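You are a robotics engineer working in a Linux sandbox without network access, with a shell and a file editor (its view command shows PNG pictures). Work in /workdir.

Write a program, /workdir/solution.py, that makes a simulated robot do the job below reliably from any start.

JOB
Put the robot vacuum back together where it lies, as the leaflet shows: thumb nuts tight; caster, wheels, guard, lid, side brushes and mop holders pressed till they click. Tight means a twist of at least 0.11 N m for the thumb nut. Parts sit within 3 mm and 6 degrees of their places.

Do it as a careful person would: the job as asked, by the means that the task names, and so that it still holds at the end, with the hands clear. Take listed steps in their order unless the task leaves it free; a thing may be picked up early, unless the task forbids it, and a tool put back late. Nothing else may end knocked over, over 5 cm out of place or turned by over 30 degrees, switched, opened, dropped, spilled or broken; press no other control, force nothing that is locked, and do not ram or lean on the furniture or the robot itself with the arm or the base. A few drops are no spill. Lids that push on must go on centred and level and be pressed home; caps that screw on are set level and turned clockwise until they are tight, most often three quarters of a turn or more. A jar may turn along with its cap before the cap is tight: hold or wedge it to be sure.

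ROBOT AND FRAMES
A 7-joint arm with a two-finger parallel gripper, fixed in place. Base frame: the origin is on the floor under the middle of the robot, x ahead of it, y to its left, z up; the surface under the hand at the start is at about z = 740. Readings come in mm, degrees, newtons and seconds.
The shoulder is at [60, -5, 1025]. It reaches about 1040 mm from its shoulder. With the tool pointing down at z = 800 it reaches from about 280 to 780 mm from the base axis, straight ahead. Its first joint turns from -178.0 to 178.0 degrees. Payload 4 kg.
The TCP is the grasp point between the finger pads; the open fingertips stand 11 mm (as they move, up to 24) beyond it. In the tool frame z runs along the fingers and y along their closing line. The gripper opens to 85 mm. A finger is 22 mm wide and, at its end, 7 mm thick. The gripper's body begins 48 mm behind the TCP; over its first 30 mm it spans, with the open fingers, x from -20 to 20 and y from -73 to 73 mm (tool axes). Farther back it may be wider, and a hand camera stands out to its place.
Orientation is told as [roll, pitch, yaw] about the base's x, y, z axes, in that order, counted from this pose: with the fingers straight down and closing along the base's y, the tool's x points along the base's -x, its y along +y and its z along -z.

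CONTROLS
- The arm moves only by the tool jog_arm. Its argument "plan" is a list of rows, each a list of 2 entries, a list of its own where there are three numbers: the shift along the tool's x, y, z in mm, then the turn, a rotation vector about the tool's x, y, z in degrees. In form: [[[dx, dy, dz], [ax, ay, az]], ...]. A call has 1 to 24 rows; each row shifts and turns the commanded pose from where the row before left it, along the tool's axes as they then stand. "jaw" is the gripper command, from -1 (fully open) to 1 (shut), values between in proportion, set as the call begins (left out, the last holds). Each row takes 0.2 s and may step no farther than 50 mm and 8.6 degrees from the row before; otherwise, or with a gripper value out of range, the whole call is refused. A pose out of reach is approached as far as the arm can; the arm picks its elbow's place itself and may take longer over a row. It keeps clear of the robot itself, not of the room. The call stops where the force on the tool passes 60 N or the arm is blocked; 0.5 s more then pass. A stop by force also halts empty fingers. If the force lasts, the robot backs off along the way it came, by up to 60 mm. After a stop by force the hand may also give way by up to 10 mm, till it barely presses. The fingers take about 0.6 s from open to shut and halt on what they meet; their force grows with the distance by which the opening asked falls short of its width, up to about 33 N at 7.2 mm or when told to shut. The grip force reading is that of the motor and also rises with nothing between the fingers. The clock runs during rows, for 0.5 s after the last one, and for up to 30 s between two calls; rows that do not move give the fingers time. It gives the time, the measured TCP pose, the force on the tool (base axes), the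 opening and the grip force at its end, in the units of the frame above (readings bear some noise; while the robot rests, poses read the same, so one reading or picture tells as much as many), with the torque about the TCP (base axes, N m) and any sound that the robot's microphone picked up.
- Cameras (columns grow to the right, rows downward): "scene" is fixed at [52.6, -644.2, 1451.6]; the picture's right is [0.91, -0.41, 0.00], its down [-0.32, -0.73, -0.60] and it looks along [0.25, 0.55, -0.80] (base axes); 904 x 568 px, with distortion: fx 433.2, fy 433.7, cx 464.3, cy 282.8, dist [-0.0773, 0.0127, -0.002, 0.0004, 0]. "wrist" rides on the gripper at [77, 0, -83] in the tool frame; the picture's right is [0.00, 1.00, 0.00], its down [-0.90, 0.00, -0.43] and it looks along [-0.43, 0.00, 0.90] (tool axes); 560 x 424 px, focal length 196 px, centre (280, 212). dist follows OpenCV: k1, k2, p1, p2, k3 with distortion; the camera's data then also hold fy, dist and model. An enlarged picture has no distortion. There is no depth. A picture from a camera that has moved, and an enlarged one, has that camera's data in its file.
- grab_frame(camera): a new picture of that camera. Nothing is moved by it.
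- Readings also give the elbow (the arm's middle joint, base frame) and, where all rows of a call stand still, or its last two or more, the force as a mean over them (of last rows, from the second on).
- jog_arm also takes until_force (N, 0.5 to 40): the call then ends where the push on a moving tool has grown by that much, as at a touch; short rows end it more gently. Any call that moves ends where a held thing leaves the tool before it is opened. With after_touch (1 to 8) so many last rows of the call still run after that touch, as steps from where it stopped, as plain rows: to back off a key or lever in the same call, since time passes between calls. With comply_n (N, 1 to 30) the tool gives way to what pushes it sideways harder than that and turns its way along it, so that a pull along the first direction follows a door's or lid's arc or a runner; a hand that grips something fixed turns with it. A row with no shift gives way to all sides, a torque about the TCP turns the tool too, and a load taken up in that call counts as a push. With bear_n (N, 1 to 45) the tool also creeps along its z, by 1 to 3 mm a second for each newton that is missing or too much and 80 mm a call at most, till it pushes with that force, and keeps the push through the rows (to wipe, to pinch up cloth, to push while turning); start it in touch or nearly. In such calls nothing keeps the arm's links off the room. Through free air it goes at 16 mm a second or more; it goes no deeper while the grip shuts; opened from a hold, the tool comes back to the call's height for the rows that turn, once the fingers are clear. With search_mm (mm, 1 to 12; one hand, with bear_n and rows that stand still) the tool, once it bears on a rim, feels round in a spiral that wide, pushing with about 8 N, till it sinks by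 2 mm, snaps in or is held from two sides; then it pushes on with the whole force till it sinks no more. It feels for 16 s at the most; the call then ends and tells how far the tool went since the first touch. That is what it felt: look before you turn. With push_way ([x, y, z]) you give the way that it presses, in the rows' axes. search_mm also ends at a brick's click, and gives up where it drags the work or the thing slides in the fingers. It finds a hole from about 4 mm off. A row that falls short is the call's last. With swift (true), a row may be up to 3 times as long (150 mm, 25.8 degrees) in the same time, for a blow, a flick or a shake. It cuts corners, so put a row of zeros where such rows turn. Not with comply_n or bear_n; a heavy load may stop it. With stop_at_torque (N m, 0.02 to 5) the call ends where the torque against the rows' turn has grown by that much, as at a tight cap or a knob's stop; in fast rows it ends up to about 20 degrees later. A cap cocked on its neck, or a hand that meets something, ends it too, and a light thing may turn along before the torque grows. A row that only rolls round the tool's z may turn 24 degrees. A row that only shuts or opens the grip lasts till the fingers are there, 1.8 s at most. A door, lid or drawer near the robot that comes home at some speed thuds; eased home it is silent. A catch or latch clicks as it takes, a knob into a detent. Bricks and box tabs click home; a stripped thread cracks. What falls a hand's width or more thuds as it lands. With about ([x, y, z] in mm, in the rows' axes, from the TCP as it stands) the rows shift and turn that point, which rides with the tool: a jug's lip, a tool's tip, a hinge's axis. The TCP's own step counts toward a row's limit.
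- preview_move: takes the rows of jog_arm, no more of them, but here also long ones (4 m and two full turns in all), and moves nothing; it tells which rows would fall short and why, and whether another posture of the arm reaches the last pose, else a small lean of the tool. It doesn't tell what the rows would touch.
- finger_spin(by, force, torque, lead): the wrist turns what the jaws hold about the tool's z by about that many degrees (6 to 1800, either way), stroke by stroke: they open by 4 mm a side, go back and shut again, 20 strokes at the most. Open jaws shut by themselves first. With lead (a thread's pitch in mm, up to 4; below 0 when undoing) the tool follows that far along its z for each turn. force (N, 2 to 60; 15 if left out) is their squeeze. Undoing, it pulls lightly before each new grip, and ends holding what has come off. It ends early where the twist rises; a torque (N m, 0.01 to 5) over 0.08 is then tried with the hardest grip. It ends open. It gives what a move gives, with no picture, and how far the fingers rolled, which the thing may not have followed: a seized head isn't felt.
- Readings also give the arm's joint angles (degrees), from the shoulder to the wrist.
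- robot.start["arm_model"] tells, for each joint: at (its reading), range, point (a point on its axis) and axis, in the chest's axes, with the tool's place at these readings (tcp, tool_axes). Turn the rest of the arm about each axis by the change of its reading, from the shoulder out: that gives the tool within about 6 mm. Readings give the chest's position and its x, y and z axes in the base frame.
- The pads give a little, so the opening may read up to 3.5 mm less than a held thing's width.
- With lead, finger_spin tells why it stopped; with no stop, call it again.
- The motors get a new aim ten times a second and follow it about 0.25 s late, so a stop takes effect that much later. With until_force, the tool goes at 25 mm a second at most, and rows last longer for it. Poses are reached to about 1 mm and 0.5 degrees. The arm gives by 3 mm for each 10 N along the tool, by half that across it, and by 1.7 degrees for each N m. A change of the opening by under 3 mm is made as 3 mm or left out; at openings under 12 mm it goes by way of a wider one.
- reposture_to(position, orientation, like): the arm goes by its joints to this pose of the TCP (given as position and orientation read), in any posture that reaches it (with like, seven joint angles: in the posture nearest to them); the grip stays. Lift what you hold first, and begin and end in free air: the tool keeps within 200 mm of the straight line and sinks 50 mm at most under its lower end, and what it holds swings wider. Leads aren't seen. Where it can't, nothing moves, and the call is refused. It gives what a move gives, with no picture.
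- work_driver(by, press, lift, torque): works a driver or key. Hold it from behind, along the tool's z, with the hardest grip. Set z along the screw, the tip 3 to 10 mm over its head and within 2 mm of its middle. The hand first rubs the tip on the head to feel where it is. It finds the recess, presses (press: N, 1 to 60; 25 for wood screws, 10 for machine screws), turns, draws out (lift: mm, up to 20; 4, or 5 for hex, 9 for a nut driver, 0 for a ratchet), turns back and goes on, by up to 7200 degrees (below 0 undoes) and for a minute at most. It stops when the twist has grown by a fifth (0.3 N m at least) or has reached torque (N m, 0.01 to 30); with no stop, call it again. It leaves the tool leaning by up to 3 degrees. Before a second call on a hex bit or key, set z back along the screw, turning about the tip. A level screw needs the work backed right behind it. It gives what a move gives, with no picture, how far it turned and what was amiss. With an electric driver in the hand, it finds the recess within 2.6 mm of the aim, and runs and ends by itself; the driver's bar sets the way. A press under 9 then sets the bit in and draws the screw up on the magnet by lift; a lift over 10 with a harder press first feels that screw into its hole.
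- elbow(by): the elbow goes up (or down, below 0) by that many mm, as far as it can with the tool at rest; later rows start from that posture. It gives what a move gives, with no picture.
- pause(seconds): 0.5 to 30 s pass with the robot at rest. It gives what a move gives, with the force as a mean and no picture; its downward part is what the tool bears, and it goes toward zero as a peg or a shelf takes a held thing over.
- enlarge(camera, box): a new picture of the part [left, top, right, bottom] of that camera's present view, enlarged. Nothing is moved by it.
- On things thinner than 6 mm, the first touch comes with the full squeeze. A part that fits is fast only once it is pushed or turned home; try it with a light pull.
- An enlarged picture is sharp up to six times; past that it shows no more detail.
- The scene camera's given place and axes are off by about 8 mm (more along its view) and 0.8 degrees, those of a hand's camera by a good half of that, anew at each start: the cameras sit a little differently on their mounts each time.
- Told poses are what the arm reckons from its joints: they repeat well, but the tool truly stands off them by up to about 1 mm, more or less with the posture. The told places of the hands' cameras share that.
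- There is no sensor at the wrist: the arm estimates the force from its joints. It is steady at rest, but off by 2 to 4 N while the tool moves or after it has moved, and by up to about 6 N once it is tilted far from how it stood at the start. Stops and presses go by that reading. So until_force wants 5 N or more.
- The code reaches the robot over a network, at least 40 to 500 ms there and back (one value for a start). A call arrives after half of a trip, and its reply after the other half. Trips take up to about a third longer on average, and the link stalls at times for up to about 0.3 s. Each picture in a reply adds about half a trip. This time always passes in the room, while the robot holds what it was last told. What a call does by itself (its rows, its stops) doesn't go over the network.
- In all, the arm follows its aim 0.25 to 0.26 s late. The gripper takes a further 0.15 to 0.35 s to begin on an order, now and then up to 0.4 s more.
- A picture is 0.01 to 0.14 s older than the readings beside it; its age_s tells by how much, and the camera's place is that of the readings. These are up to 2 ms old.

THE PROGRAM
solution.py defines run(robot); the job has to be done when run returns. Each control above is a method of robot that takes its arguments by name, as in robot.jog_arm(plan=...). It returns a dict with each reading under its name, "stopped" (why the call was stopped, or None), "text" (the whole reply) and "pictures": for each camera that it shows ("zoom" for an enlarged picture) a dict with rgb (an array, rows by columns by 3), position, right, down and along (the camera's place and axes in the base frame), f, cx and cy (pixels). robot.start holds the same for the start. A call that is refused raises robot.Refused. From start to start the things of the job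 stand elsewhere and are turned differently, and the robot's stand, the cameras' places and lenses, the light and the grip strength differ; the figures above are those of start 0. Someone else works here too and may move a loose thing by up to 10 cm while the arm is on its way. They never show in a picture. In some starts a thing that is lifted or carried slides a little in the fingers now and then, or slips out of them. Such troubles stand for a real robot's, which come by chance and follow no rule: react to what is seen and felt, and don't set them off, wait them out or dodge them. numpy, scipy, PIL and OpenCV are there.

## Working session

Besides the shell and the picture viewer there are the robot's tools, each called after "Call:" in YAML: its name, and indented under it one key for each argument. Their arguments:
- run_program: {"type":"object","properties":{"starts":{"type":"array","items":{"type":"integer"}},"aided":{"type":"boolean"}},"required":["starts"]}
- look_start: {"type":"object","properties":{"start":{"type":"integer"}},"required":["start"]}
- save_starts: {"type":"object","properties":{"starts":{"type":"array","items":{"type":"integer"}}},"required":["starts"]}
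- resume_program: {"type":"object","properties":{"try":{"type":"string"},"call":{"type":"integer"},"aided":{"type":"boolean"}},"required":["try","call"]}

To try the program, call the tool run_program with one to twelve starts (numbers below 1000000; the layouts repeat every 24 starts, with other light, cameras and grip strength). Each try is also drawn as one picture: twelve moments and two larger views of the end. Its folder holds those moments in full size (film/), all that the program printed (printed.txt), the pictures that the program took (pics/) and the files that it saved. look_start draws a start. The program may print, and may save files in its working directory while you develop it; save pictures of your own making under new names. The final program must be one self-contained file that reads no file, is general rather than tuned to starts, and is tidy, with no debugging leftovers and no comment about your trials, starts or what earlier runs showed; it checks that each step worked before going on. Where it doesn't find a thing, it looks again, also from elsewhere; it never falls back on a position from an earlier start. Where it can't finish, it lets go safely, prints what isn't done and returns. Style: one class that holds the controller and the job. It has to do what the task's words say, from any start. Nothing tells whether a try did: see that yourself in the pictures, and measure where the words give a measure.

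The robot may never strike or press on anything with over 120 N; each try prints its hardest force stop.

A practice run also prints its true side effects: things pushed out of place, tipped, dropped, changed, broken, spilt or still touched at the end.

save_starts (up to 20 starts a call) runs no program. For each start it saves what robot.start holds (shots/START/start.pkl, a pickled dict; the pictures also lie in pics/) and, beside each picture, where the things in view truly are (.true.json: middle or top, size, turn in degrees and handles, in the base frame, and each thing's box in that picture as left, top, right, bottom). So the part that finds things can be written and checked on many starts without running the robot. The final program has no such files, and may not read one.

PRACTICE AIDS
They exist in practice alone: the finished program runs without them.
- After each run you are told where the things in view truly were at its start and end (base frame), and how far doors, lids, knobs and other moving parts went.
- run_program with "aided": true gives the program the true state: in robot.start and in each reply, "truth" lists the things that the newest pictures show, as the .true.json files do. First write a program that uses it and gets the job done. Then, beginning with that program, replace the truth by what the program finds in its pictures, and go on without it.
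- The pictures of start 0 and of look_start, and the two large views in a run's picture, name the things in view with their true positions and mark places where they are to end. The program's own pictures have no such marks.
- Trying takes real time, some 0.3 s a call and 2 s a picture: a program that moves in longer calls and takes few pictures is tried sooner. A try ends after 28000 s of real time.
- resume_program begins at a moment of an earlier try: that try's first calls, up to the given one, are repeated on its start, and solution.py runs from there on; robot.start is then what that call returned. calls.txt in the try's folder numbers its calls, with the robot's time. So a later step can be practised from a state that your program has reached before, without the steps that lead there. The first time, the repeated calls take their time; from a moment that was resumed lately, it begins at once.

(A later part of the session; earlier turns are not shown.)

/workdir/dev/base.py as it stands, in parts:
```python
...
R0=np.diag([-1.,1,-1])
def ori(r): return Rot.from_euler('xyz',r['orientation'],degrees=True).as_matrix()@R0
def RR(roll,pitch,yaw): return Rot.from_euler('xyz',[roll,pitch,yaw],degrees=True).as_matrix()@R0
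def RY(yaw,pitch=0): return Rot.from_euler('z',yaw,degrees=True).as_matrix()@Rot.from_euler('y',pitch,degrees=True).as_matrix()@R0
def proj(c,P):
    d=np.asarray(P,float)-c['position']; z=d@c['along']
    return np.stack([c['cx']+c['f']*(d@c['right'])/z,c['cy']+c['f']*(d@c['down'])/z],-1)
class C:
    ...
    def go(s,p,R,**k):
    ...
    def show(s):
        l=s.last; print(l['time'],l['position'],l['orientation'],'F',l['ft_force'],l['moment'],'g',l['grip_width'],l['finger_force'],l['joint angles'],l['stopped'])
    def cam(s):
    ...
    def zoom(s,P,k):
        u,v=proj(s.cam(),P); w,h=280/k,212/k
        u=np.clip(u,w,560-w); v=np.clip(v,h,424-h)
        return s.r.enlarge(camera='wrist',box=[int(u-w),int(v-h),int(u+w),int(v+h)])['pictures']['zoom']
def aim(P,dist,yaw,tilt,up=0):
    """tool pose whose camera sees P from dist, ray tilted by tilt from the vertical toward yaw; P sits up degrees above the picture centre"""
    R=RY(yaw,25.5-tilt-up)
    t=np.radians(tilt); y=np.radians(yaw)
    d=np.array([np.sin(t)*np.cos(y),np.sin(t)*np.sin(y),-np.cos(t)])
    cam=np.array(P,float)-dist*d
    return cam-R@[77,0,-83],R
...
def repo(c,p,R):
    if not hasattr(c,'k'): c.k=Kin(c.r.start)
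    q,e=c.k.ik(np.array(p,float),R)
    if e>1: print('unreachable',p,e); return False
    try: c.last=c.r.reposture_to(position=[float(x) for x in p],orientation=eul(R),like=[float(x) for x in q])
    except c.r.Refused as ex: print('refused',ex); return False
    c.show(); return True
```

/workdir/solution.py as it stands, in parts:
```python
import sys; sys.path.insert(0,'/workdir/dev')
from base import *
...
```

View /tmp/m.png

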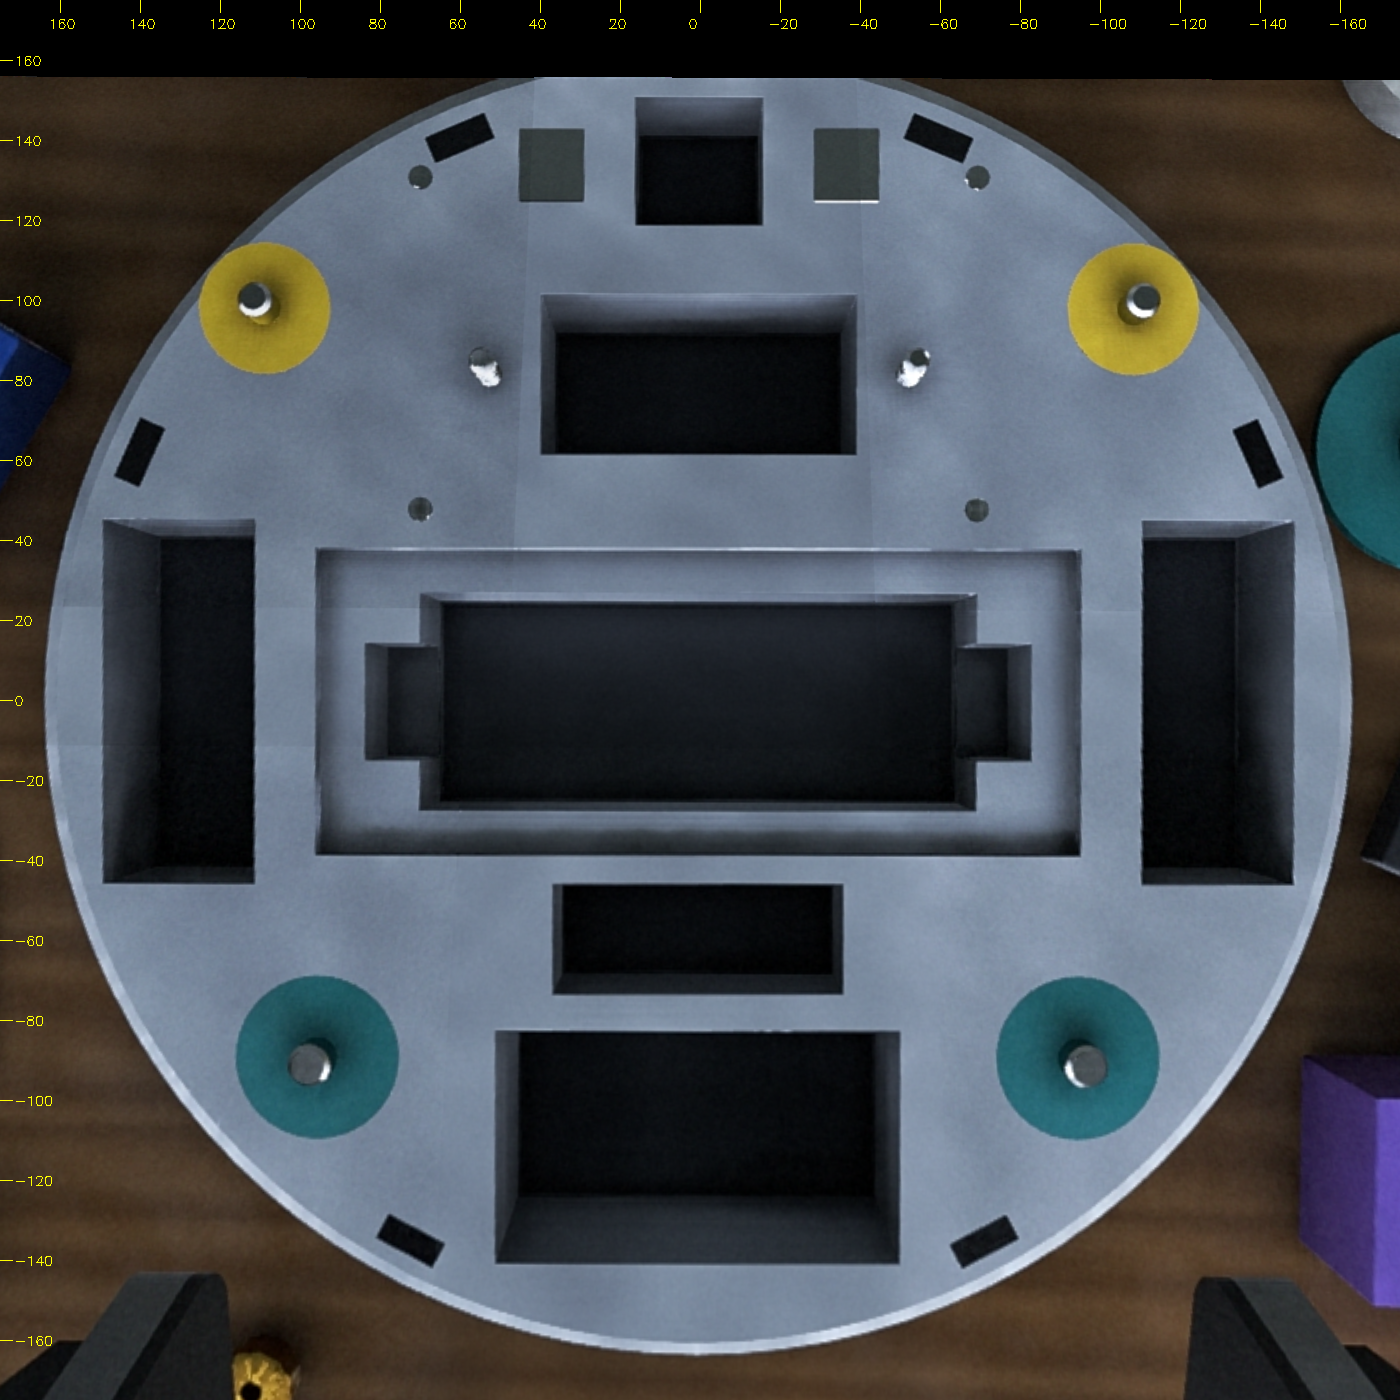

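```bash
cd /workdir; cat > dev/p1_geom.py <<'E'
"""Reassembles the robot vacuum in the order of its leaflet.

Every thing is a small model of boxes and rods. Colours in the wrist camera say roughly where
a thing is, its edges say exactly where. The same fit calibrates the camera on the vacuum,
measures how a part sits in the fingers and checks it in its seat.
Lengths are mm, angles degrees, poses 4x4 matrices in the base frame unless said otherwise.
"""
from types import SimpleNamespace as Record

import cv2
import numpy as np
from scipy.optimize import least_squares
from scipy.spatial.transform import Rotation

EYE = np.eye(3)
UP = EYE[2]


# ---------------------------------------------------------------- poses

def turn(axis, degrees):
    return Rotation.from_rotvec(np.radians(degrees) * np.asarray(axis, float)).as_matrix()


def rotvec(rotation):
    return Rotation.from_matrix(rotation).as_rotvec(degrees=True)


def pose(position=(0, 0, 0), rotation=EYE):
    frame = np.eye(4)
    frame[:3, :3], frame[:3, 3] = rotation, position
    return frame


def flat(x, y, z, yaw=0.0):
    return pose((x, y, z), turn(UP, yaw))


def inverse(frame):
    return pose(-frame[:3, :3].T @ frame[:3, 3], frame[:3, :3].T)


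def apply(frame, points):
    return np.asarray(points, float) @ frame[:3, :3].T + frame[:3, 3]


def shifted(frame, offset):
    return pose(frame[:3, 3] + offset, frame[:3, :3])


def nudged(frame, step):
    """The frame shifted by step[:3] and turned about its own origin by step[3:]."""
    return pose(frame[:3, 3] + step[:3], turn(step[3:], 1.0) @ frame[:3, :3])


def difference(frame, origin):
    """The step that nudges origin onto frame."""
    return np.r_[frame[:3, 3] - origin[:3, 3], rotvec(frame[:3, :3] @ origin[:3, :3].T)]


def heading(vector):
    return np.degrees(np.arctan2(vector[1], vector[0]))


def wrap(angle, period=360.0):
    return (angle + period / 2) % period - period / 2


def unit(vectors):
    return vectors / np.maximum(np.linalg.norm(vectors, axis=-1, keepdims=True), 1e-9)


def norm(vector):
    return float(np.linalg.norm(vector))


# ---------------------------------------------------------------- shapes

def box(size, foot, colour, at=(0, 0), bevel=0.0, hole=None, yaw=0.0):
    """A box standing at height foot; hole is the length and width of a shaft through it."""
    return Record(round=False, half=np.array(size) / 2, frame=flat(*at, foot + size[2] / 2, yaw),
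                  colour=colour, bevel=bevel, hole=None if hole is None else np.array(hole) / 2)


def rod(diameter, length, foot, colour, at=(0, 0), bevel=0.0, hole=None, axis=EYE):
    """A cylinder standing at height foot, then turned about its middle by axis."""
    solid = box((diameter, diameter, length), foot, colour, at, bevel, hole and (hole, hole))
    solid.round, solid.frame = True, solid.frame @ pose(rotation=axis)
    return solid


def spread(length):
    """Evenly spaced stations between -1 and 1 for an edge of this length."""
    count = max(2, int(round(length / 2.5)))
    return (np.arange(count) + 0.5) / count * 2 - 1


def edge_rows(points, tangent, first, second, bevel=0.0):
    """Edge samples: core point, tangent, the normals of the two faces, the bevel's radius."""
    columns = np.broadcast_arrays(points - bevel * (first + second), tangent, first, second)
    return np.c_[np.hstack(columns), np.full(len(points), bevel)]


def outline(half, height, rounded=False, top=1, wall=0, bevel=0.0):
    """Edge samples round a level rectangle or circle; wall is 1 outside, -1 in a hole, 0 for paint."""
    if rounded:
        angle = spread(2 * np.pi * half[0]) * np.pi
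        out = np.c_[np.cos(angle), np.sin(angle), 0 * angle]
        points = out * half[0]
    else:
        sides = [(sign * EYE[k], EYE[1 - k] * half[1 - k] * 0.94, half[k]) for k in (0, 1) for sign in (1, -1)]
        runs = [np.outer(spread(2 * norm(along)), along) + normal * far for normal, along, far in sides]
        out = np.vstack([np.tile(side[0], (len(run), 1)) for side, run in zip(sides, runs)])
        points = np.vstack(runs)
    return edge_rows(points + height * UP, np.cross(UP, out), top * UP, wall * out if wall else top * UP, bevel)


def moved_edges(frame, rows):
    turned = (rows[:, :12].reshape(-1, 4, 3) @ frame[:3, :3].T).reshape(-1, 12)
    turned[:, :3] += frame[:3, 3]
    return np.c_[turned, rows[:, 12]]


def paint(size, height, at=(0, 0), yaw=0.0):
    """Edge samples of a level mark: a rectangle, or a disc where size is one number."""
    rounded = np.isscalar(size)
    return moved_edges(flat(*at, 0, yaw), outline(np.broadcast_to(size, 2) / 2, height, rounded))


def solid_edges(solid):
    half, rows = solid.half, []
    for top in (1, -1):
        rows.append(outline(half, top * half[2], solid.round, top, 1, solid.bevel))
        if solid.hole is not None:
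            rows.append(outline(solid.hole, top * half[2], solid.round, top, -1))
    upright = np.outer(spread(2 * half[2]) * 0.85, half * UP)
    for sign in (1, -1):
        if solid.round:
            rows.append(edge_rows(upright, sign * UP, 0 * UP, 0 * UP, half[0]))
        else:
            rows += [edge_rows(upright + half * (sign, other, 0), UP, sign * EYE[0], other * EYE[1], solid.bevel)
                     for other in (1, -1)]
    return moved_edges(solid.frame, np.vstack(rows))


def shape(solids, rough=(), marks=()):
    """A model: solids with true edges, rough solids that only give colour and hide things, marks."""
    edges = [solid_edges(solid) for solid in solids] + list(marks)
    return Record(solids=list(solids) + list(rough), edges=np.vstack(edges) if edges else np.zeros((0, 13)))


def span(half, rounded, origin, rays):
    """Where rays enter and leave a box or an upright cylinder that is centred on zero."""
    safe = np.where(np.abs(rays) < 1e-9, 1e-9, rays)
    one, two = (-half - origin) / safe, (half - origin) / safe
    near, far = np.minimum(one, two).max(1), np.maximum(one, two).min(1)
    if rounded:
        a = np.maximum(safe[:, 0] ** 2 + safe[:, 1] ** 2, 1e-12)
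        b = (origin[:2] * safe[:, :2]).sum(1)
        square = b * b - a * (origin[:2] @ origin[:2] - half[0] ** 2)
        root = np.sqrt(np.maximum(square, 0))
        near = np.where(square > 0, np.maximum(near, (-b - root) / a), np.inf)
        far = np.minimum(far, (-b + root) / a)
    return near, far


def cast(things, origin, rays, grow=0.0):
    """Distance and colour at which each ray first meets one of the (shape, pose) things."""
    depth, colour = np.full(len(rays), np.inf), np.full(len(rays), -1)
    for model, frame in things:
        for solid in model.solids:
            place = frame @ solid.frame
            start, way = (origin - place[:3, 3]) @ place[:3, :3], rays @ place[:3, :3]
            near, far = span(solid.half + grow, solid.round, start, way)
            if solid.hole is not None:
                enter, leave = span(np.r_[solid.hole - grow, 1e4], solid.round, start, way)
                near = np.where((enter < near) & (near < leave), leave, near)
            hit = (near < far) & (near > 0) & (near < depth)
            depth[hit], colour[hit] = near[hit], solid.colour
    return depth, colour


def clearance(things, points):
    """Distance from each point to the nearest of the (shape, pose) things."""
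    best = np.full(len(points), np.inf)
    for model, frame in things:
        for solid in model.solids:
            local = np.abs(apply(inverse(frame @ solid.frame), points))
            if solid.round:
                local = np.c_[np.hypot(local[:, 0], local[:, 1]), np.zeros(len(local)), local[:, 2]]
            gap = local - solid.half
            best = np.minimum(best, np.linalg.norm(np.maximum(gap, 0), axis=1) + np.minimum(gap.max(1), 0))
    return best


# ---------------------------------------------------------------- edges in pictures

def project(view, points):
    local = (points - view.frame[:3, 3]) @ view.frame[:3, :3]
    return view.centre + view.f * local[..., :2] / np.maximum(local[..., 2:], 1.0)


def rays_through(view, pixels):
    return unit(np.c_[(pixels - view.centre) / view.f, np.ones(len(pixels))]) @ view.frame[:3, :3].T


def in_picture(view, pixels, margin=0.0):
    return ((pixels > margin) & (pixels < np.array(view.rgb.shape[1::-1]) - margin)).all(-1)


def visible_edges(view, model, frame, others=()):
    """The model's edge points that the view can see, their tangents, and which are on the outline."""
    rows = moved_edges(frame, model.edges)
    core, tangent, first, second, bevel = np.split(rows, [3, 6, 9, 12], axis=1)
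    eye = view.frame[:3, 3]
    sight = unit(eye - core)
    facing = np.c_[(first * sight).sum(1), (second * sight).sum(1)]
    limb = ~first.any(1)
    rim = limb | (facing.min(1) < 0.08)
    across = unit(np.cross(tangent, sight))
    across *= np.where(limb, 1, np.sign((across * (first + second)).sum(1)))[:, None]
    points = core + bevel * np.where(rim[:, None], across, unit(first + second))
    keep = (limb | (facing.max(1) > 0.08)) & (np.abs((tangent * sight).sum(1)) < 0.95)
    keep &= in_picture(view, project(view, points), 4)
    points, tangent, rim = points[keep], tangent[keep], rim[keep]
    distance, rays = np.linalg.norm(points - eye, axis=1), unit(points - eye)
    keep = cast([(model, frame)], eye, rays, -0.5)[0] > distance - 1.5
    keep &= cast(others, eye, rays, 1.0)[0] > distance - 2.5
    return points[keep], tangent[keep], rim[keep]


def match_edges(view, points, tangent, reach):
    """For each edge point, the best change of colour within reach mm across it in the picture."""
    pixels = project(view, points)
    along = unit(project(view, points + tangent) - pixels)
    normal = along[:, ::-1] * (1, -1)
    scale = view.f / ((points - view.frame[:3, 3]) @ view.frame[:3, 2])
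    limit = np.maximum(reach * scale, 2.0)
    steps = np.arange(-int(limit.max()) - 2, int(limit.max()) + 3)
    profile = 0
    for slide in (-2, 0, 2):
        grid = (pixels + slide * along - 0.5)[:, None] + steps[None, :, None] * normal[:, None]
        profile += cv2.remap(view.tone, grid.astype(np.float32), None, cv2.INTER_LINEAR, borderMode=cv2.BORDER_REPLICATE)
    slope = np.linalg.norm(profile[:, 2:] - profile[:, :-2], axis=2) / 3
    before, middle, after = slope[:, :-2], slope[:, 1:-1], slope[:, 2:]
    offsets = steps[2:-2] / limit[:, None]
    merit = np.where((middle >= before) & (middle > after) & (np.abs(offsets) <= 1),
                     np.sqrt(middle) * np.exp(-offsets ** 2), 0)
    best = (np.arange(len(points)), merit.argmax(1))
    bend = np.minimum(before[best] - 2 * middle[best] + after[best], -1e-6)
    offset = steps[2:-2][best[1]] + np.clip(0.5 * (before[best] - after[best]) / bend, -0.5, 0.5)
    weight = np.where(merit[best] > 0, np.clip(middle[best] / 0.12 - 0.3, 0, 1), 0)
    return Record(points=points, normal=normal, scale=scale, weight=weight,
                  level=(pixels * normal).sum(1) + offset)


def edge_misses(view, match, points=None):
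    """How far, in mm, the model's edge points lie from the edges found for them."""
    pixels = project(view, match.points if points is None else points)
    return ((pixels * match.normal).sum(1) - match.level) / match.scale


def fit(views, model, frame, spread_of_guess, others=(), reaches=(3.0, 2.0, 1.2, 0.7, 0.5)):
    """Refines a pose on the edges in the views. spread_of_guess: its six errors in mm and degrees.

    Returns the pose and the share of the model's outline that lies on an edge in the pictures.
    """
    guess, support = frame, 0.0
    prior = 1 / np.asarray(spread_of_guess, float) ** 2
    for reach in reaches:
        seen = [(view, visible_edges(view, model, frame, [*others, *view.hand])) for view in views]
        seen = [(view, match_edges(view, points, tangent, reach), rim)
                for view, (points, tangent, rim) in seen if len(points) > 5]
        if not seen:
            return guess, 0.0
        local = [apply(inverse(frame), match.points) for _, match, _ in seen]
        weight = np.concatenate([match.weight * np.where(rim, 1, 0.6) for _, match, rim in seen])

        def misses(trial):
            return np.concatenate([edge_misses(view, match, apply(trial, points))
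                                   for (view, match, _), points in zip(seen, local)])

        miss = misses(frame)
        slope = np.array([misses(nudged(frame, step)) - miss for step in 0.01 * np.eye(6)]).T / 0.01
        step, drift = np.zeros(6), difference(frame, guess)
        for _ in range(5):
            trust = weight / (1 + ((miss + slope @ step) / (0.35 * reach)) ** 2) ** 2 / 0.8 ** 2
            step = -np.linalg.solve(slope.T * trust @ slope + np.diag(prior), slope.T * trust @ miss + prior * drift)
        frame = nudged(frame, step)
        counts = np.concatenate([np.where(rim, 1, 0.3) for _, _, rim in seen])
        near = np.abs(miss + slope @ step) < np.concatenate([0.3 + 0.5 / match.scale for _, match, _ in seen])
        support = float((counts * near * np.concatenate([m.weight > 0.15 for _, m, _ in seen])).sum() / counts.sum())
    return frame, support


def make_view(picture, lens):
    """A picture with its camera's pose, corrected by the calibration lens (a pose in the camera's axes)."""
    axes = np.c_[picture["right"], picture["down"], picture["along"]]
    told = pose(picture["position"], Rotation.from_matrix(axes).as_matrix())
    rgb = np.asarray(picture["rgb"])
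    smooth = cv2.GaussianBlur(rgb.astype(np.float32), (0, 0), 0.8)
    return Record(rgb=rgb, tone=np.log(smooth + 25), told=told, frame=told @ lens, f=picture["f"],
                  centre=np.array([picture["cx"], picture["cy"]]), hand=[])
E
cat > dev/fitvac.py <<'E'
import sys,pickle; sys.path.insert(0,'/workdir/dev')
import p1_geom as G
from p1_geom import *
G.spread=lambda L:(np.arange(14)+.5)/14*2-1
D=pickle.load(open('dev/survey0.pkl','rb'))['vac']
x0=np.load('/tmp/x0.npy')
par=dict(cu=135,cl=32,cw=32,bu=82,bl=40,bw=78.5,gl=76.5,gw=190.5,gu=0,wl=90.5,ww=38,wv=130,wu=0,tu=-60,tl=27.5,tw=72.5,du=-112,dl=58,dw=101,yu=98,yv=108.5,yd=33,mu=-89,mv=95,md=40.5,qu=134,qv=37,ql=18,qw=16,
 rl=54.8,rw=141.5,rd=5,el=29,ew=170,k1u=140.5,k1v=60,k2u=62,k2v=140,k3u=-135,k3v=72,kl=8,kw=16,k1a=23,k2a=66,k3a=152)
names=list(par)
def marks(p):
    p=Record(**p); m=[paint((p.cl,p.cw),0,(p.cu,0)),paint((p.bl,p.bw),0,(p.bu,0)),paint((p.gl,p.gw),0,(p.gu,0)),paint((p.tl,p.tw),0,(p.tu,0)),paint((p.dl,p.dw),0,(p.du,0))]
    a=paint((p.rl,p.rw),-p.rd); m.append(a[np.r_[0:28,28:31,39:45,53:56]])
    a=paint((p.el,p.ew),-p.rd); m.append(a[28:])
    for s in(1,-1):
        m+=[paint((p.wl,p.ww),0,(p.wu,s*p.wv)),paint(p.yd,0.3,(p.yu,s*p.yv)),paint(p.md,0.3,(p.mu,s*p.mv)),paint((p.ql,p.qw),0.3,(p.qu,s*p.qv))]
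        m+=[paint((p.kl,p.kw),0.3,(u,s*v),s*a) for u,v,a in((p.k1u,p.k1v,p.k1a),(p.k2u,p.k2v,p.k2a),(p.k3u,p.k3v,p.k3a))]
    return np.vstack(m)
views=[make_view(e[0],np.eye(4)) for e in D]
n=len(names); NV=len(views)//5
x=np.r_[[par[k] for k in names],x0[:3],np.degrees(x0[3:6]),430,-79.5,805.8,0,0,np.zeros(6*NV)]
def setup(x):
    lens=nudged(np.eye(4),x[n:n+6]); F=flat(*x[n+6:n+10])
    for i,v in enumerate(views):
        v.frame=nudged(v.told@lens,x[n+11+6*(i//5):][:6]); v.f=D[i][0]['f']*(1+x[n+10]/100)
    return moved_edges(F,marks(dict(zip(names,x[:n]))))
for reach in (3,1.5,0.8,0.6):
    E=setup(x); M=[]
    for v in views:
        k=np.where(in_picture(v,project(v,E[:,:3]),8))[0]; M.append((k,match_edges(v,E[k,:3],E[k,3:6],reach)))
    def f(x):
        E=setup(x)
        return np.r_[np.concatenate([edge_misses(v,m,E[k,:3])*m.weight for v,(k,m) in zip(views,M)]),x[n+11:]*np.tile([.3,.3,.3,3,3,3],NV)*.5]
    r=least_squares(f,x,loss='cauchy',f_scale=reach/4,max_nfev=6); x=r.x
    print(reach,np.median(np.abs(r.fun)))
print({k:round(float(v),2) for k,v in zip(names,x)}); print(np.round(x[n:n+11],3)); print(np.round(x[n+11:].reshape(-1,6),2))
np.save('dev/lens0.npy',x[n:n+11])
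E
time python3 dev/fitvac.py
```

```text
3 0.3150953498650909
1.5 0.2857049421827123
0.8 0.27635655069599785
0.6 0.2567500008472132
{'cu': 135.28, 'cl': 31.07, 'cw': 31.16, 'bu': 81.98, 'bl': 39.32, 'bw': 78.6, 'gl': 76.26, 'gw': 192.17, 'gu': -0.13, 'wl': 90.74, 'ww': 37.56, 'wv': 130.02, 'wu': 0.21, 'tu': -59.53, 'tl': 27.06, 'tw': 72.3, 'du': -111.53, 'dl': 58.08, 'dw': 101.11, 'yu': 98.77, 'yv': 108.72, 'yd': 31.96, 'mu': -88.98, 'mv': 95.23, 'md': 40.22, 'qu': 134.32, 'qv': 37.13, 'ql': 17.68, 'qw': 16.01, 'rl': 55.08, 'rw': 140.47, 'rd': 3.07, 'el': 29.0, 'ew': 168.18, 'k1u': 140.49, 'k1v': 59.86, 'k2u': 62.11, 'k2v': 139.46, 'k3u': -134.72, 'k3v': 71.9, 'kl': 6.21, 'kw': 15.84, 'k1a': 22.94, 'k2a': 65.82, 'k3a': 151.86}
[-2.33700e+00  9.64000e-01 -8.25000e+00 -1.62000e-01  2.03000e-01
  5.10000e-02  4.29785e+02 -7.93280e+01  8.05504e+02 -1.40000e-02
  5.27000e-01]
[[ 0.42 -0.29 -0.    0.06  0.08  0.05]
 [ 0.26 -0.34 -0.21  0.12  0.08 -0.09]
 [ 0.02  0.05  0.02  0.03  0.    0.06]
 [-0.43  0.05 -0.34  0.02 -0.07 -0.02]
 [ 0.15 -0.17  0.29  0.06  0.03  0.06]
 [ 0.45  0.14  0.17  0.    0.03  0.03]
 [-0.05  0.25  0.27 -0.   -0.06 -0.05]
 [ 0.02  0.04 -0.17  0.    0.   -0.06]
 [-0.42  0.27  0.28 -0.    0.01  0.04]
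 [-0.2  -0.17 -0.01  0.04 -0.03  0.01]]
real	0m5.573s
user	0m6.544s
sys	0m0.511s
```

```bash
cd /workdir; cat >> dev/fitvac.py <<'E'
E=setup(x)
for i,(v,(k,m)) in enumerate(zip(views,M)):
    if i>=15: break
    e=edge_misses(v,m,E[k,:3])*m.scale; ok=m.weight>0.5
    s=np.linalg.lstsq(m.normal[ok],e[ok],rcond=None)[0]
    print(i,v.rgb.shape,round(v.f,1),v.centre,ok.sum(),np.round(s,2),np.median(np.abs(e[ok])).round(2),np.median(np.abs(e[ok]-m.normal[ok]@s)).round(2),np.round(v.told[:3,3],1),np.round(v.told[:3,2],4))
E
sed -i 's/max_nfev=6/max_nfev=30,x_scale="jac"/' dev/fitvac.py; time python3 dev/fitvac.py
```

```text
3 0.1441837082668393
1.5 0.18423301153131935
0.8 0.18047970363227375
0.6 0.184267958383955
{'cu': 241.62, 'cl': 55.86, 'cw': 55.84, 'bu': 146.4, 'bl': 70.4, 'bw': 140.4, 'gl': 136.23, 'gw': 342.25, 'gu': -0.39, 'wl': 162.04, 'ww': 67.01, 'wv': 232.53, 'wu': 0.02, 'tu': -106.21, 'tl': 48.53, 'tw': 129.26, 'du': -199.57, 'dl': 103.51, 'dw': 180.52, 'yu': 176.0, 'yv': 194.19, 'yd': 57.27, 'mu': -159.04, 'mv': 170.09, 'md': 72.16, 'qu': 240.12, 'qv': 65.83, 'ql': 31.49, 'qw': 28.75, 'rl': 98.06, 'rw': 251.56, 'rd': 6.97, 'el': -1860.31, 'ew': 301.29, 'k1u': 251.8, 'k1v': 106.85, 'k2u': 111.31, 'k2v': 249.78, 'k3u': -241.21, 'k3v': 128.27, 'kl': 11.14, 'kw': 27.68, 'k1a': 23.03, 'k2a': 66.05, 'k3a': 152.02}
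[-1.79600e+00  5.80630e+01 -2.30423e+02 -8.10000e-02  1.20000e-01
  5.14000e-01  4.30884e+02 -7.97290e+01  7.98144e+02 -5.51000e-01
  2.60000e-02]
[[-0.91  2.09  0.03  0.06  0.    0.03]
 [ 0.59 -1.29  0.28  0.19 -0.21 -0.05]
 [ 3.37  0.89 -0.47  0.07 -0.12  0.03]
 [ 0.53 -0.87  0.17 -0.19 -0.24 -0.07]
 [ 1.41  2.48 -0.01  0.05 -0.05  0.01]
 [ 0.46  0.89 -0.04  0.19  0.02 -0.  ]
 [ 0.38  0.66  1.19  0.13  0.16 -0.05]
 [-1.45 -3.15 -0.51 -0.01 -0.05  0.03]
 [-1.41 -1.03 -0.54 -0.26 -0.   -0.03]
 [-1.76 -0.89  0.02 -0.04  0.    0.01]]
0 (424, 560, 3) 293.2 [280.  290.6] 926 [0.01 0.02] 0.17 0.17 [ 430.1  -79.7 1100.3] [-0.2566  0.0036 -0.9665]
1 (424, 560, 3) 626.6 [121.6 218.4] 255 [-0.01 -0.  ] 0.11 0.1 [ 430.1  -79.8 1100.3] [-0.2567  0.0036 -0.9665]
2 (424, 560, 3) 626.6 [435.2 218.4] 254 [-0.01 -0.04] 0.1 0.1 [ 430.1  -79.8 1100.3] [-0.2568  0.0037 -0.9665]
3 (424, 560, 3) 626.6 [ 99.2 567.2] 376 [-0.03 -0.02] 0.24 0.23 [ 430.1  -79.8 1100.3] [-0.2568  0.0038 -0.9664]
4 (424, 560, 3) 624.3 [460.1 564.3] 360 [-0.07 -0.03] 0.24 0.27 [ 430.1  -79.8 1100.2] [-0.2569  0.0038 -0.9664]
5 (424, 560, 3) 293.4 [282.2 290.7] 886 [-0.   0.1] 0.22 0.2 [ 509.9 -173.3 1073. ] [-0.4159  0.4886 -0.767 ]
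6 (424, 560, 3) 626.6 [ 44.8 400.8] 256 [ 0.01 -0.05] 0.13 0.12 [ 509.9 -173.4 1072.9] [-0.4159  0.4886 -0.767 ]
7 (424, 560, 3) 626.6 [265.6 202.4] 325 [ 0.05 -0.04] 0.09 0.09 [ 509.8 -173.4 1073. ] [-0.4158  0.4884 -0.7672]
8 (424, 560, 3) 626.6 [313.6 672.8] 334 [ 0.07 -0.01] 0.44 0.45 [ 509.8 -173.3 1073. ] [-0.4157  0.4882 -0.7674]
9 (424, 560, 3) 624.3 [514.3 360.2] 366 [ 0.06 -0.05] 0.14 0.15 [ 509.8 -173.3 1073.1] [-0.4157  0.4881 -0.7674]
10 (424, 560, 3) 293.4 [280.7 290.7] 927 [-0.03 -0.02] 0.19 0.2 [ 429.1  -79.1 1099.5] [ 0.0493  0.2525 -0.9663]
11 (424, 560, 3) 626.6 [131.2 599.2] 214 [0.   0.09] 0.27 0.22 [ 429.1  -79.1 1099.5] [ 0.0492  0.2527 -0.9663]
12 (424, 560, 3) 626.6 [ 96.  247.2] 307 [ 0.07 -0.  ] 0.09 0.1 [ 429.1  -79.2 1099.5] [ 0.049   0.2529 -0.9663]
13 (424, 560, 3) 624.3 [485.6 529.2] 323 [ 0.01 -0.11] 0.2 0.2 [ 429.1  -79.2 1099.5] [ 0.049   0.253  -0.9662]
14 (424, 560, 3) 624.3 [405.9 194.5] 409 [-0.02 -0.06] 0.09 0.09 [ 429.1  -79.2 1099.6] [ 0.049   0.2531 -0.9662]
real	0m56.409s
user	1m13.409s
sys	0m0.670s
```

```bash
cd /workdir; cat > solution.py <<'E'
import sys; sys.path.insert(0,'/workdir/dev')
from base import *
def run(robot):
    c=C(robot); t0=time.time(); D={}
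    V=np.array([430,-80,806.])
    def z(name,P,k): D.setdefault(name,[]).append((c.zoom(P,k),c.last['position'],c.last['orientation']))
    c.go([620,-120,1040],RR(0,-35,0))
    for box in ([190,125,283,195],[260,125,353,195],[330,125,423,195],[120,125,213,195]):
        D.setdefault('leaf',[]).append((robot.enlarge(camera='wrist',box=box)['pictures']['zoom'],0,0))
    first=True
    for d,yaw,tilt,dx,dy in ((420,180,0,0,0),(300,180,0,0,100),(300,180,0,0,-100),(300,180,0,100,0),(300,180,0,-50,0),(200,180,0,0,0),(200,180,0,70,70),(200,180,0,70,-70),(200,180,0,-50,-70),(200,180,0,-50,70)):
        p,R=aim(V+[dx,dy,0],d,yaw,tilt,15)
        if first: repo(c,p,R); first=False
        else: c.go(p,R)
        robot.pause(seconds=0.5)
        z('vac',V,d/200)
        for ex,ey in ((-75,-75),(-75,75),(75,-75),(75,75)): z('vac',V+[ex,ey,0],d/90)
    for P in ((82,52),(98,108),(-89,95),(0,78)):
        P=V+[P[0],P[1],5]
        for yaw,tilt in ((90,0),(90,50)):
            c.go(*aim(P,170,yaw,tilt,10)); z('peg',P,6 if P[0]!=430 else 3)
    c.go([480,-80,900],RY(90))
    for jaw in (-1,-.5,0,.5,.8,1):
        c.go([480,-80,845],RY(90),jaw=jaw); robot.pause(seconds=1)
        r=robot.pause(seconds=.5); print('free',r['position'],r['ft_force'],r['grip_width'],r['finger_force'])
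        c.last=r
        if jaw in(-1,0,1): z('fing',r['position'],1.3)
        c.go([480,-80,810],RY(90),until_force=6)
        print(c.last['text'])  if jaw==1 else 0
        r=robot.pause(seconds=.5); print('touch',r['position'],r['ft_force'],r['grip_width']); c.last=r
        c.go([480,-80,845],RY(90))
    for yaw in (65,155):
        c.go([300,-330,950],RY(yaw),jaw=-1 if yaw>100 else 1)
        sc=robot.start['pictures']['scene']; u,v=proj(sc,[300,-330,1050])
        D.setdefault('grip',[]).append((robot.enlarge(camera='scene',box=[int(u-160),int(v-100),int(u+160),int(v+100)])['pictures']['zoom'],c.last['position'],c.last['orientation']))
    pickle.dump(D,open('survey.pkl','wb'))
    print('.'*1500)
E
```

```text
(no output)
```

Call:
run_program:
  starts: [0]
  aided: true

```text
start 0: the program ran to its end; ended at 114 s after 135 calls; force stops 0; side effects: none; picture: runs/007_start0/film.png
truly, at the start (base frame, mm): robot vacuum middle [430.0, -80.0, 780.0], turned -90.0 degrees; battery pack middle [507.0, 142.0, 755.0], turned -31.0 degrees; battery cover middle [446.0, 338.0, 747.0], turned -84.0 degrees; brush roller middle [266.0, 226.0, 754.0], turned -103.0 degrees; water cartridge middle [392.0, -608.0, 756.0], turned -56.0 degrees; dust cassette middle [296.0, -310.0, 760.0], turned -91.0 degrees; foam filter middle [389.0, -320.0, 746.0], turned 67.0 degrees; pleated filter middle [333.0, -450.0, 747.0], turned -5.0 degrees; mop pad middle [626.0, -300.0, 747.0], turned -157.0 degrees; mop pad middle [585.0, -442.0, 747.0], turned 56.0 degrees; thumb nut middle [229.0, 49.0, 746.0], turned -86.0 degrees; thumb nut middle [524.0, 286.0, 746.0], turned 52.0 degrees; ball caster middle [355.0, 393.0, 755.0], turned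 -130.0 degrees; drive wheel middle [697.0, 163.0, 758.0], turned 22.0 degrees; drive wheel middle [584.0, 274.0, 758.0], turned 0.0 degrees; roller guard middle [353.0, 226.0, 748.0], turned -89.0 degrees
truly, at the end (base frame, mm): robot vacuum middle [430.0, -80.0, 780.0], turned -90.0 degrees; battery pack middle [507.0, 142.0, 755.0], turned -31.0 degrees; battery cover middle [446.0, 338.0, 747.0], turned -84.0 degrees; brush roller middle [266.0, 226.0, 754.0], turned -103.0 degrees; water cartridge middle [392.0, -608.0, 756.0], turned -56.0 degrees; dust cassette middle [296.0, -310.0, 760.0], turned -91.0 degrees; foam filter middle [389.0, -320.0, 746.0], turned 67.0 degrees; pleated filter middle [333.0, -450.0, 747.0], turned -5.0 degrees; mop pad middle [626.0, -300.0, 747.0], turned -157.0 degrees; mop pad middle [585.0, -442.0, 747.0], turned 56.0 degrees; thumb nut middle [229.0, 49.0, 746.0], turned -86.0 degrees; thumb nut middle [524.0, 286.0, 746.0], turned 52.0 degrees; ball caster middle [355.0, 393.0, 755.0], turned -130.0 degrees; drive wheel middle [584.0, 274.0, 758.0], turned 0.0 degrees; roller guard middle [353.0, 226.0, 748.0], turned -89.0 degrees; side brush middle [481.0, -561.0, 748.0], turned 10.0 degrees
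.0, 0.1, 90.1]
ft_force: [-0.2, -0.1, 0.0]
moment: [-0.1, -0.01, 0.1]
grip_width: 0.0
finger_force: 23.6
joint angles: [-1.3, 32.5, 13.7, 108.1, -11.1, 40.6, -68.6]
elbow: [287.1, -11.0, 1378.9]
joints allow a turn about the tool's z of: [160.0, -310.0]
chest position: [0.1, 0.1, 1024.6]
chest axes: [[1.0, 0.0, 0.0], [0.0, 1.0, 0.0], [0.0, 0.0, 1.0]]
stopped in row 1: the force on the tool changed by as much as was asked; the commanded pose now lies on the row's line, as far along as the tool got
touch [479.8, -79.9, 829.8] [-0.3, -0.1, -0.7] 0.0
107.5 [479.7, -80.3, 844.9] [-0.1, 0.2, 90.1] F [-0.7, -1.1, -1.1] [0.03, -0.09, -0.11] g 0.0 23.4 [-0.9, 30.9, 14.3, 107.3, -10.5, 43.0, -69.1] None
109.7 [299.1, -329.9, 949.1] [0.3, -0.3, 64.7] F [-0.7, 0.8, -1.3] [-0.07, 0.01, -0.1] g 0.0 23.5 [-33.4, 20.5, 28.3, 102.4, -11.2, 60.2, -49.5] None
113.5 [300.9, -330.0, 951.6] [0.3, 0.0, 155.0] F [1.2, -1.0, 0.0] [0.11, 0.11, -0.02] g 85.1 0.1 [-46.8, 19.1, 9.3, 102.0, -3.3, 59.1, 32.3] None
.........................................................................................................................................................................................................................................................................................................................................................................................................................................................................................................................................................................................................................................................................................................................................................................................................................................................................................................................................................................................................................................................................................................................................................................................................................................................................................................................................................................................................................................................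...................................................................................................
```

```bash
cd /workdir; cp runs/007_start0/survey.pkl dev/survey1.pkl; grep -A2 -E '^free' runs/007_start0/printed.txt | cut -c1-190| head -24;  grep touch runs/007_start0/printed.txt; python3 - <<'E'
import pickle
from PIL import Image
D=pickle.load(open('dev/survey1.pkl','rb'))
W=Image.new('RGB',(1808,424*3+568))
for i,e in enumerate(D['leaf'][:3]): W.paste(Image.fromarray(e[0]['rgb']).rotate(180),(i*560,0))
for i,e in enumerate(D['peg'][:6]): W.paste(Image.fromarray(e[0]['rgb']).crop((130,0,430,424)),(i*300,424))
for i,e in enumerate(D['fing']): W.paste(Image.fromarray(((e[0]['rgb']/255)**.6*255).astype('uint8')),(i*560,848))
for i,e in enumerate(D['grip']): W.paste(Image.fromarray(((e[0]['rgb']/255)**.6*255).astype('uint8')),(i*904,1272))
W.save('/tmp/m.png')
E
```

```text
free [479.3, -79.4, 845.5] [-0.3, 0.0, -0.4] 85.1 0.0
67.4 [480.3, -80.0, 815.1] [0.1, 0.3, 90.1] F [-1.1, -0.7, 0.3] [0.01, -0.15, -0.05] g 85.1 0.1 [-2.1, 34.2, 12.4, 108.6, -10.8, 38.4, -69.0] stopped in row 1: the force on the tool changed 
touch [480.5, -79.8, 815.4] [-1.2, -1.0, 0.9] 85.1
--
free [480.0, -79.5, 844.8] [-0.2, 0.4, -0.6] 63.8 0.1
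75.2 [479.6, -79.9, 809.9] [-0.1, -0.2, 90.0] F [-0.8, 0.3, 0.7] [-0.05, -0.07, 0.07] g 63.8 0.0 [-2.8, 34.7, 12.0, 108.9, -11.6, 37.5, -68.0] None
touch [479.9, -80.2, 810.1] [-0.8, 0.2, 0.7] 63.8
--
free [480.7, -79.7, 845.1] [-0.4, -0.3, -0.9] 42.2 0.1
83.5 [480.9, -80.0, 824.1] [-0.1, 0.2, 89.9] F [0.3, -1.9, 0.2] [0.13, 0.03, 0.04] g 42.6 0.4 [-1.7, 33.2, 13.1, 108.2, -11.0, 39.7, -68.9] stopped in row 1: the force on the tool changed by
touch [480.7, -80.1, 824.2] [0.3, -1.8, -0.4] 42.2
--
free [480.6, -79.8, 845.0] [0.7, 0.0, 0.0] 21.3 0.1
90.8 [479.7, -79.8, 830.2] [0.1, 0.0, 90.0] F [-0.6, 0.8, 3.8] [-0.14, -0.04, -0.06] g 11.8 1.0 [-1.5, 32.6, 13.4, 107.9, -10.9, 40.9, -68.8] stopped in row 1: the force on the tool changed 
touch [480.4, -80.0, 829.5] [0.3, 0.8, 2.6] 22.8
--
free [479.9, -79.5, 845.6] [0.3, -0.2, -1.6] 9.1 0.1
98.2 [480.1, -79.6, 830.2] [0.1, 0.1, 90.0] F [-1.5, -0.7, 1.2] [0.02, -0.3, 0.14] g 9.1 0.0 [-1.4, 32.6, 13.6, 107.9, -11.0, 40.9, -68.8] stopped in row 1: the force on the tool changed by 
touch [480.0, -79.6, 830.2] [-1.4, -0.6, 0.7] 9.5
--
free [480.5, -79.7, 844.4] [-0.2, -1.1, 0.0] 0.0 23.3
105.7 [479.9, -79.8, 829.7] [0.0, 0.1, 90.1] F [-0.2, -0.1, 0.0] [-0.1, -0.01, 0.1] g 0.0 23.6 [-1.3, 32.5, 13.7, 108.1, -11.1, 40.6, -68.6] stopped in row 1: the force on the tool changed b
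time: 105.7
touch [480.5, -79.8, 815.4] [-1.2, -1.0, 0.9] 85.1
touch [479.9, -80.2, 810.1] [-0.8, 0.2, 0.7] 63.8
touch [480.7, -80.1, 824.2] [0.3, -1.8, -0.4] 42.2
touch [480.4, -80.0, 829.5] [0.3, 0.8, 2.6] 22.8
touch [480.0, -79.6, 830.2] [-1.4, -0.6, 0.7] 9.5
touch [479.8, -79.9, 829.8] [-0.3, -0.1, -0.7] 0.0
```

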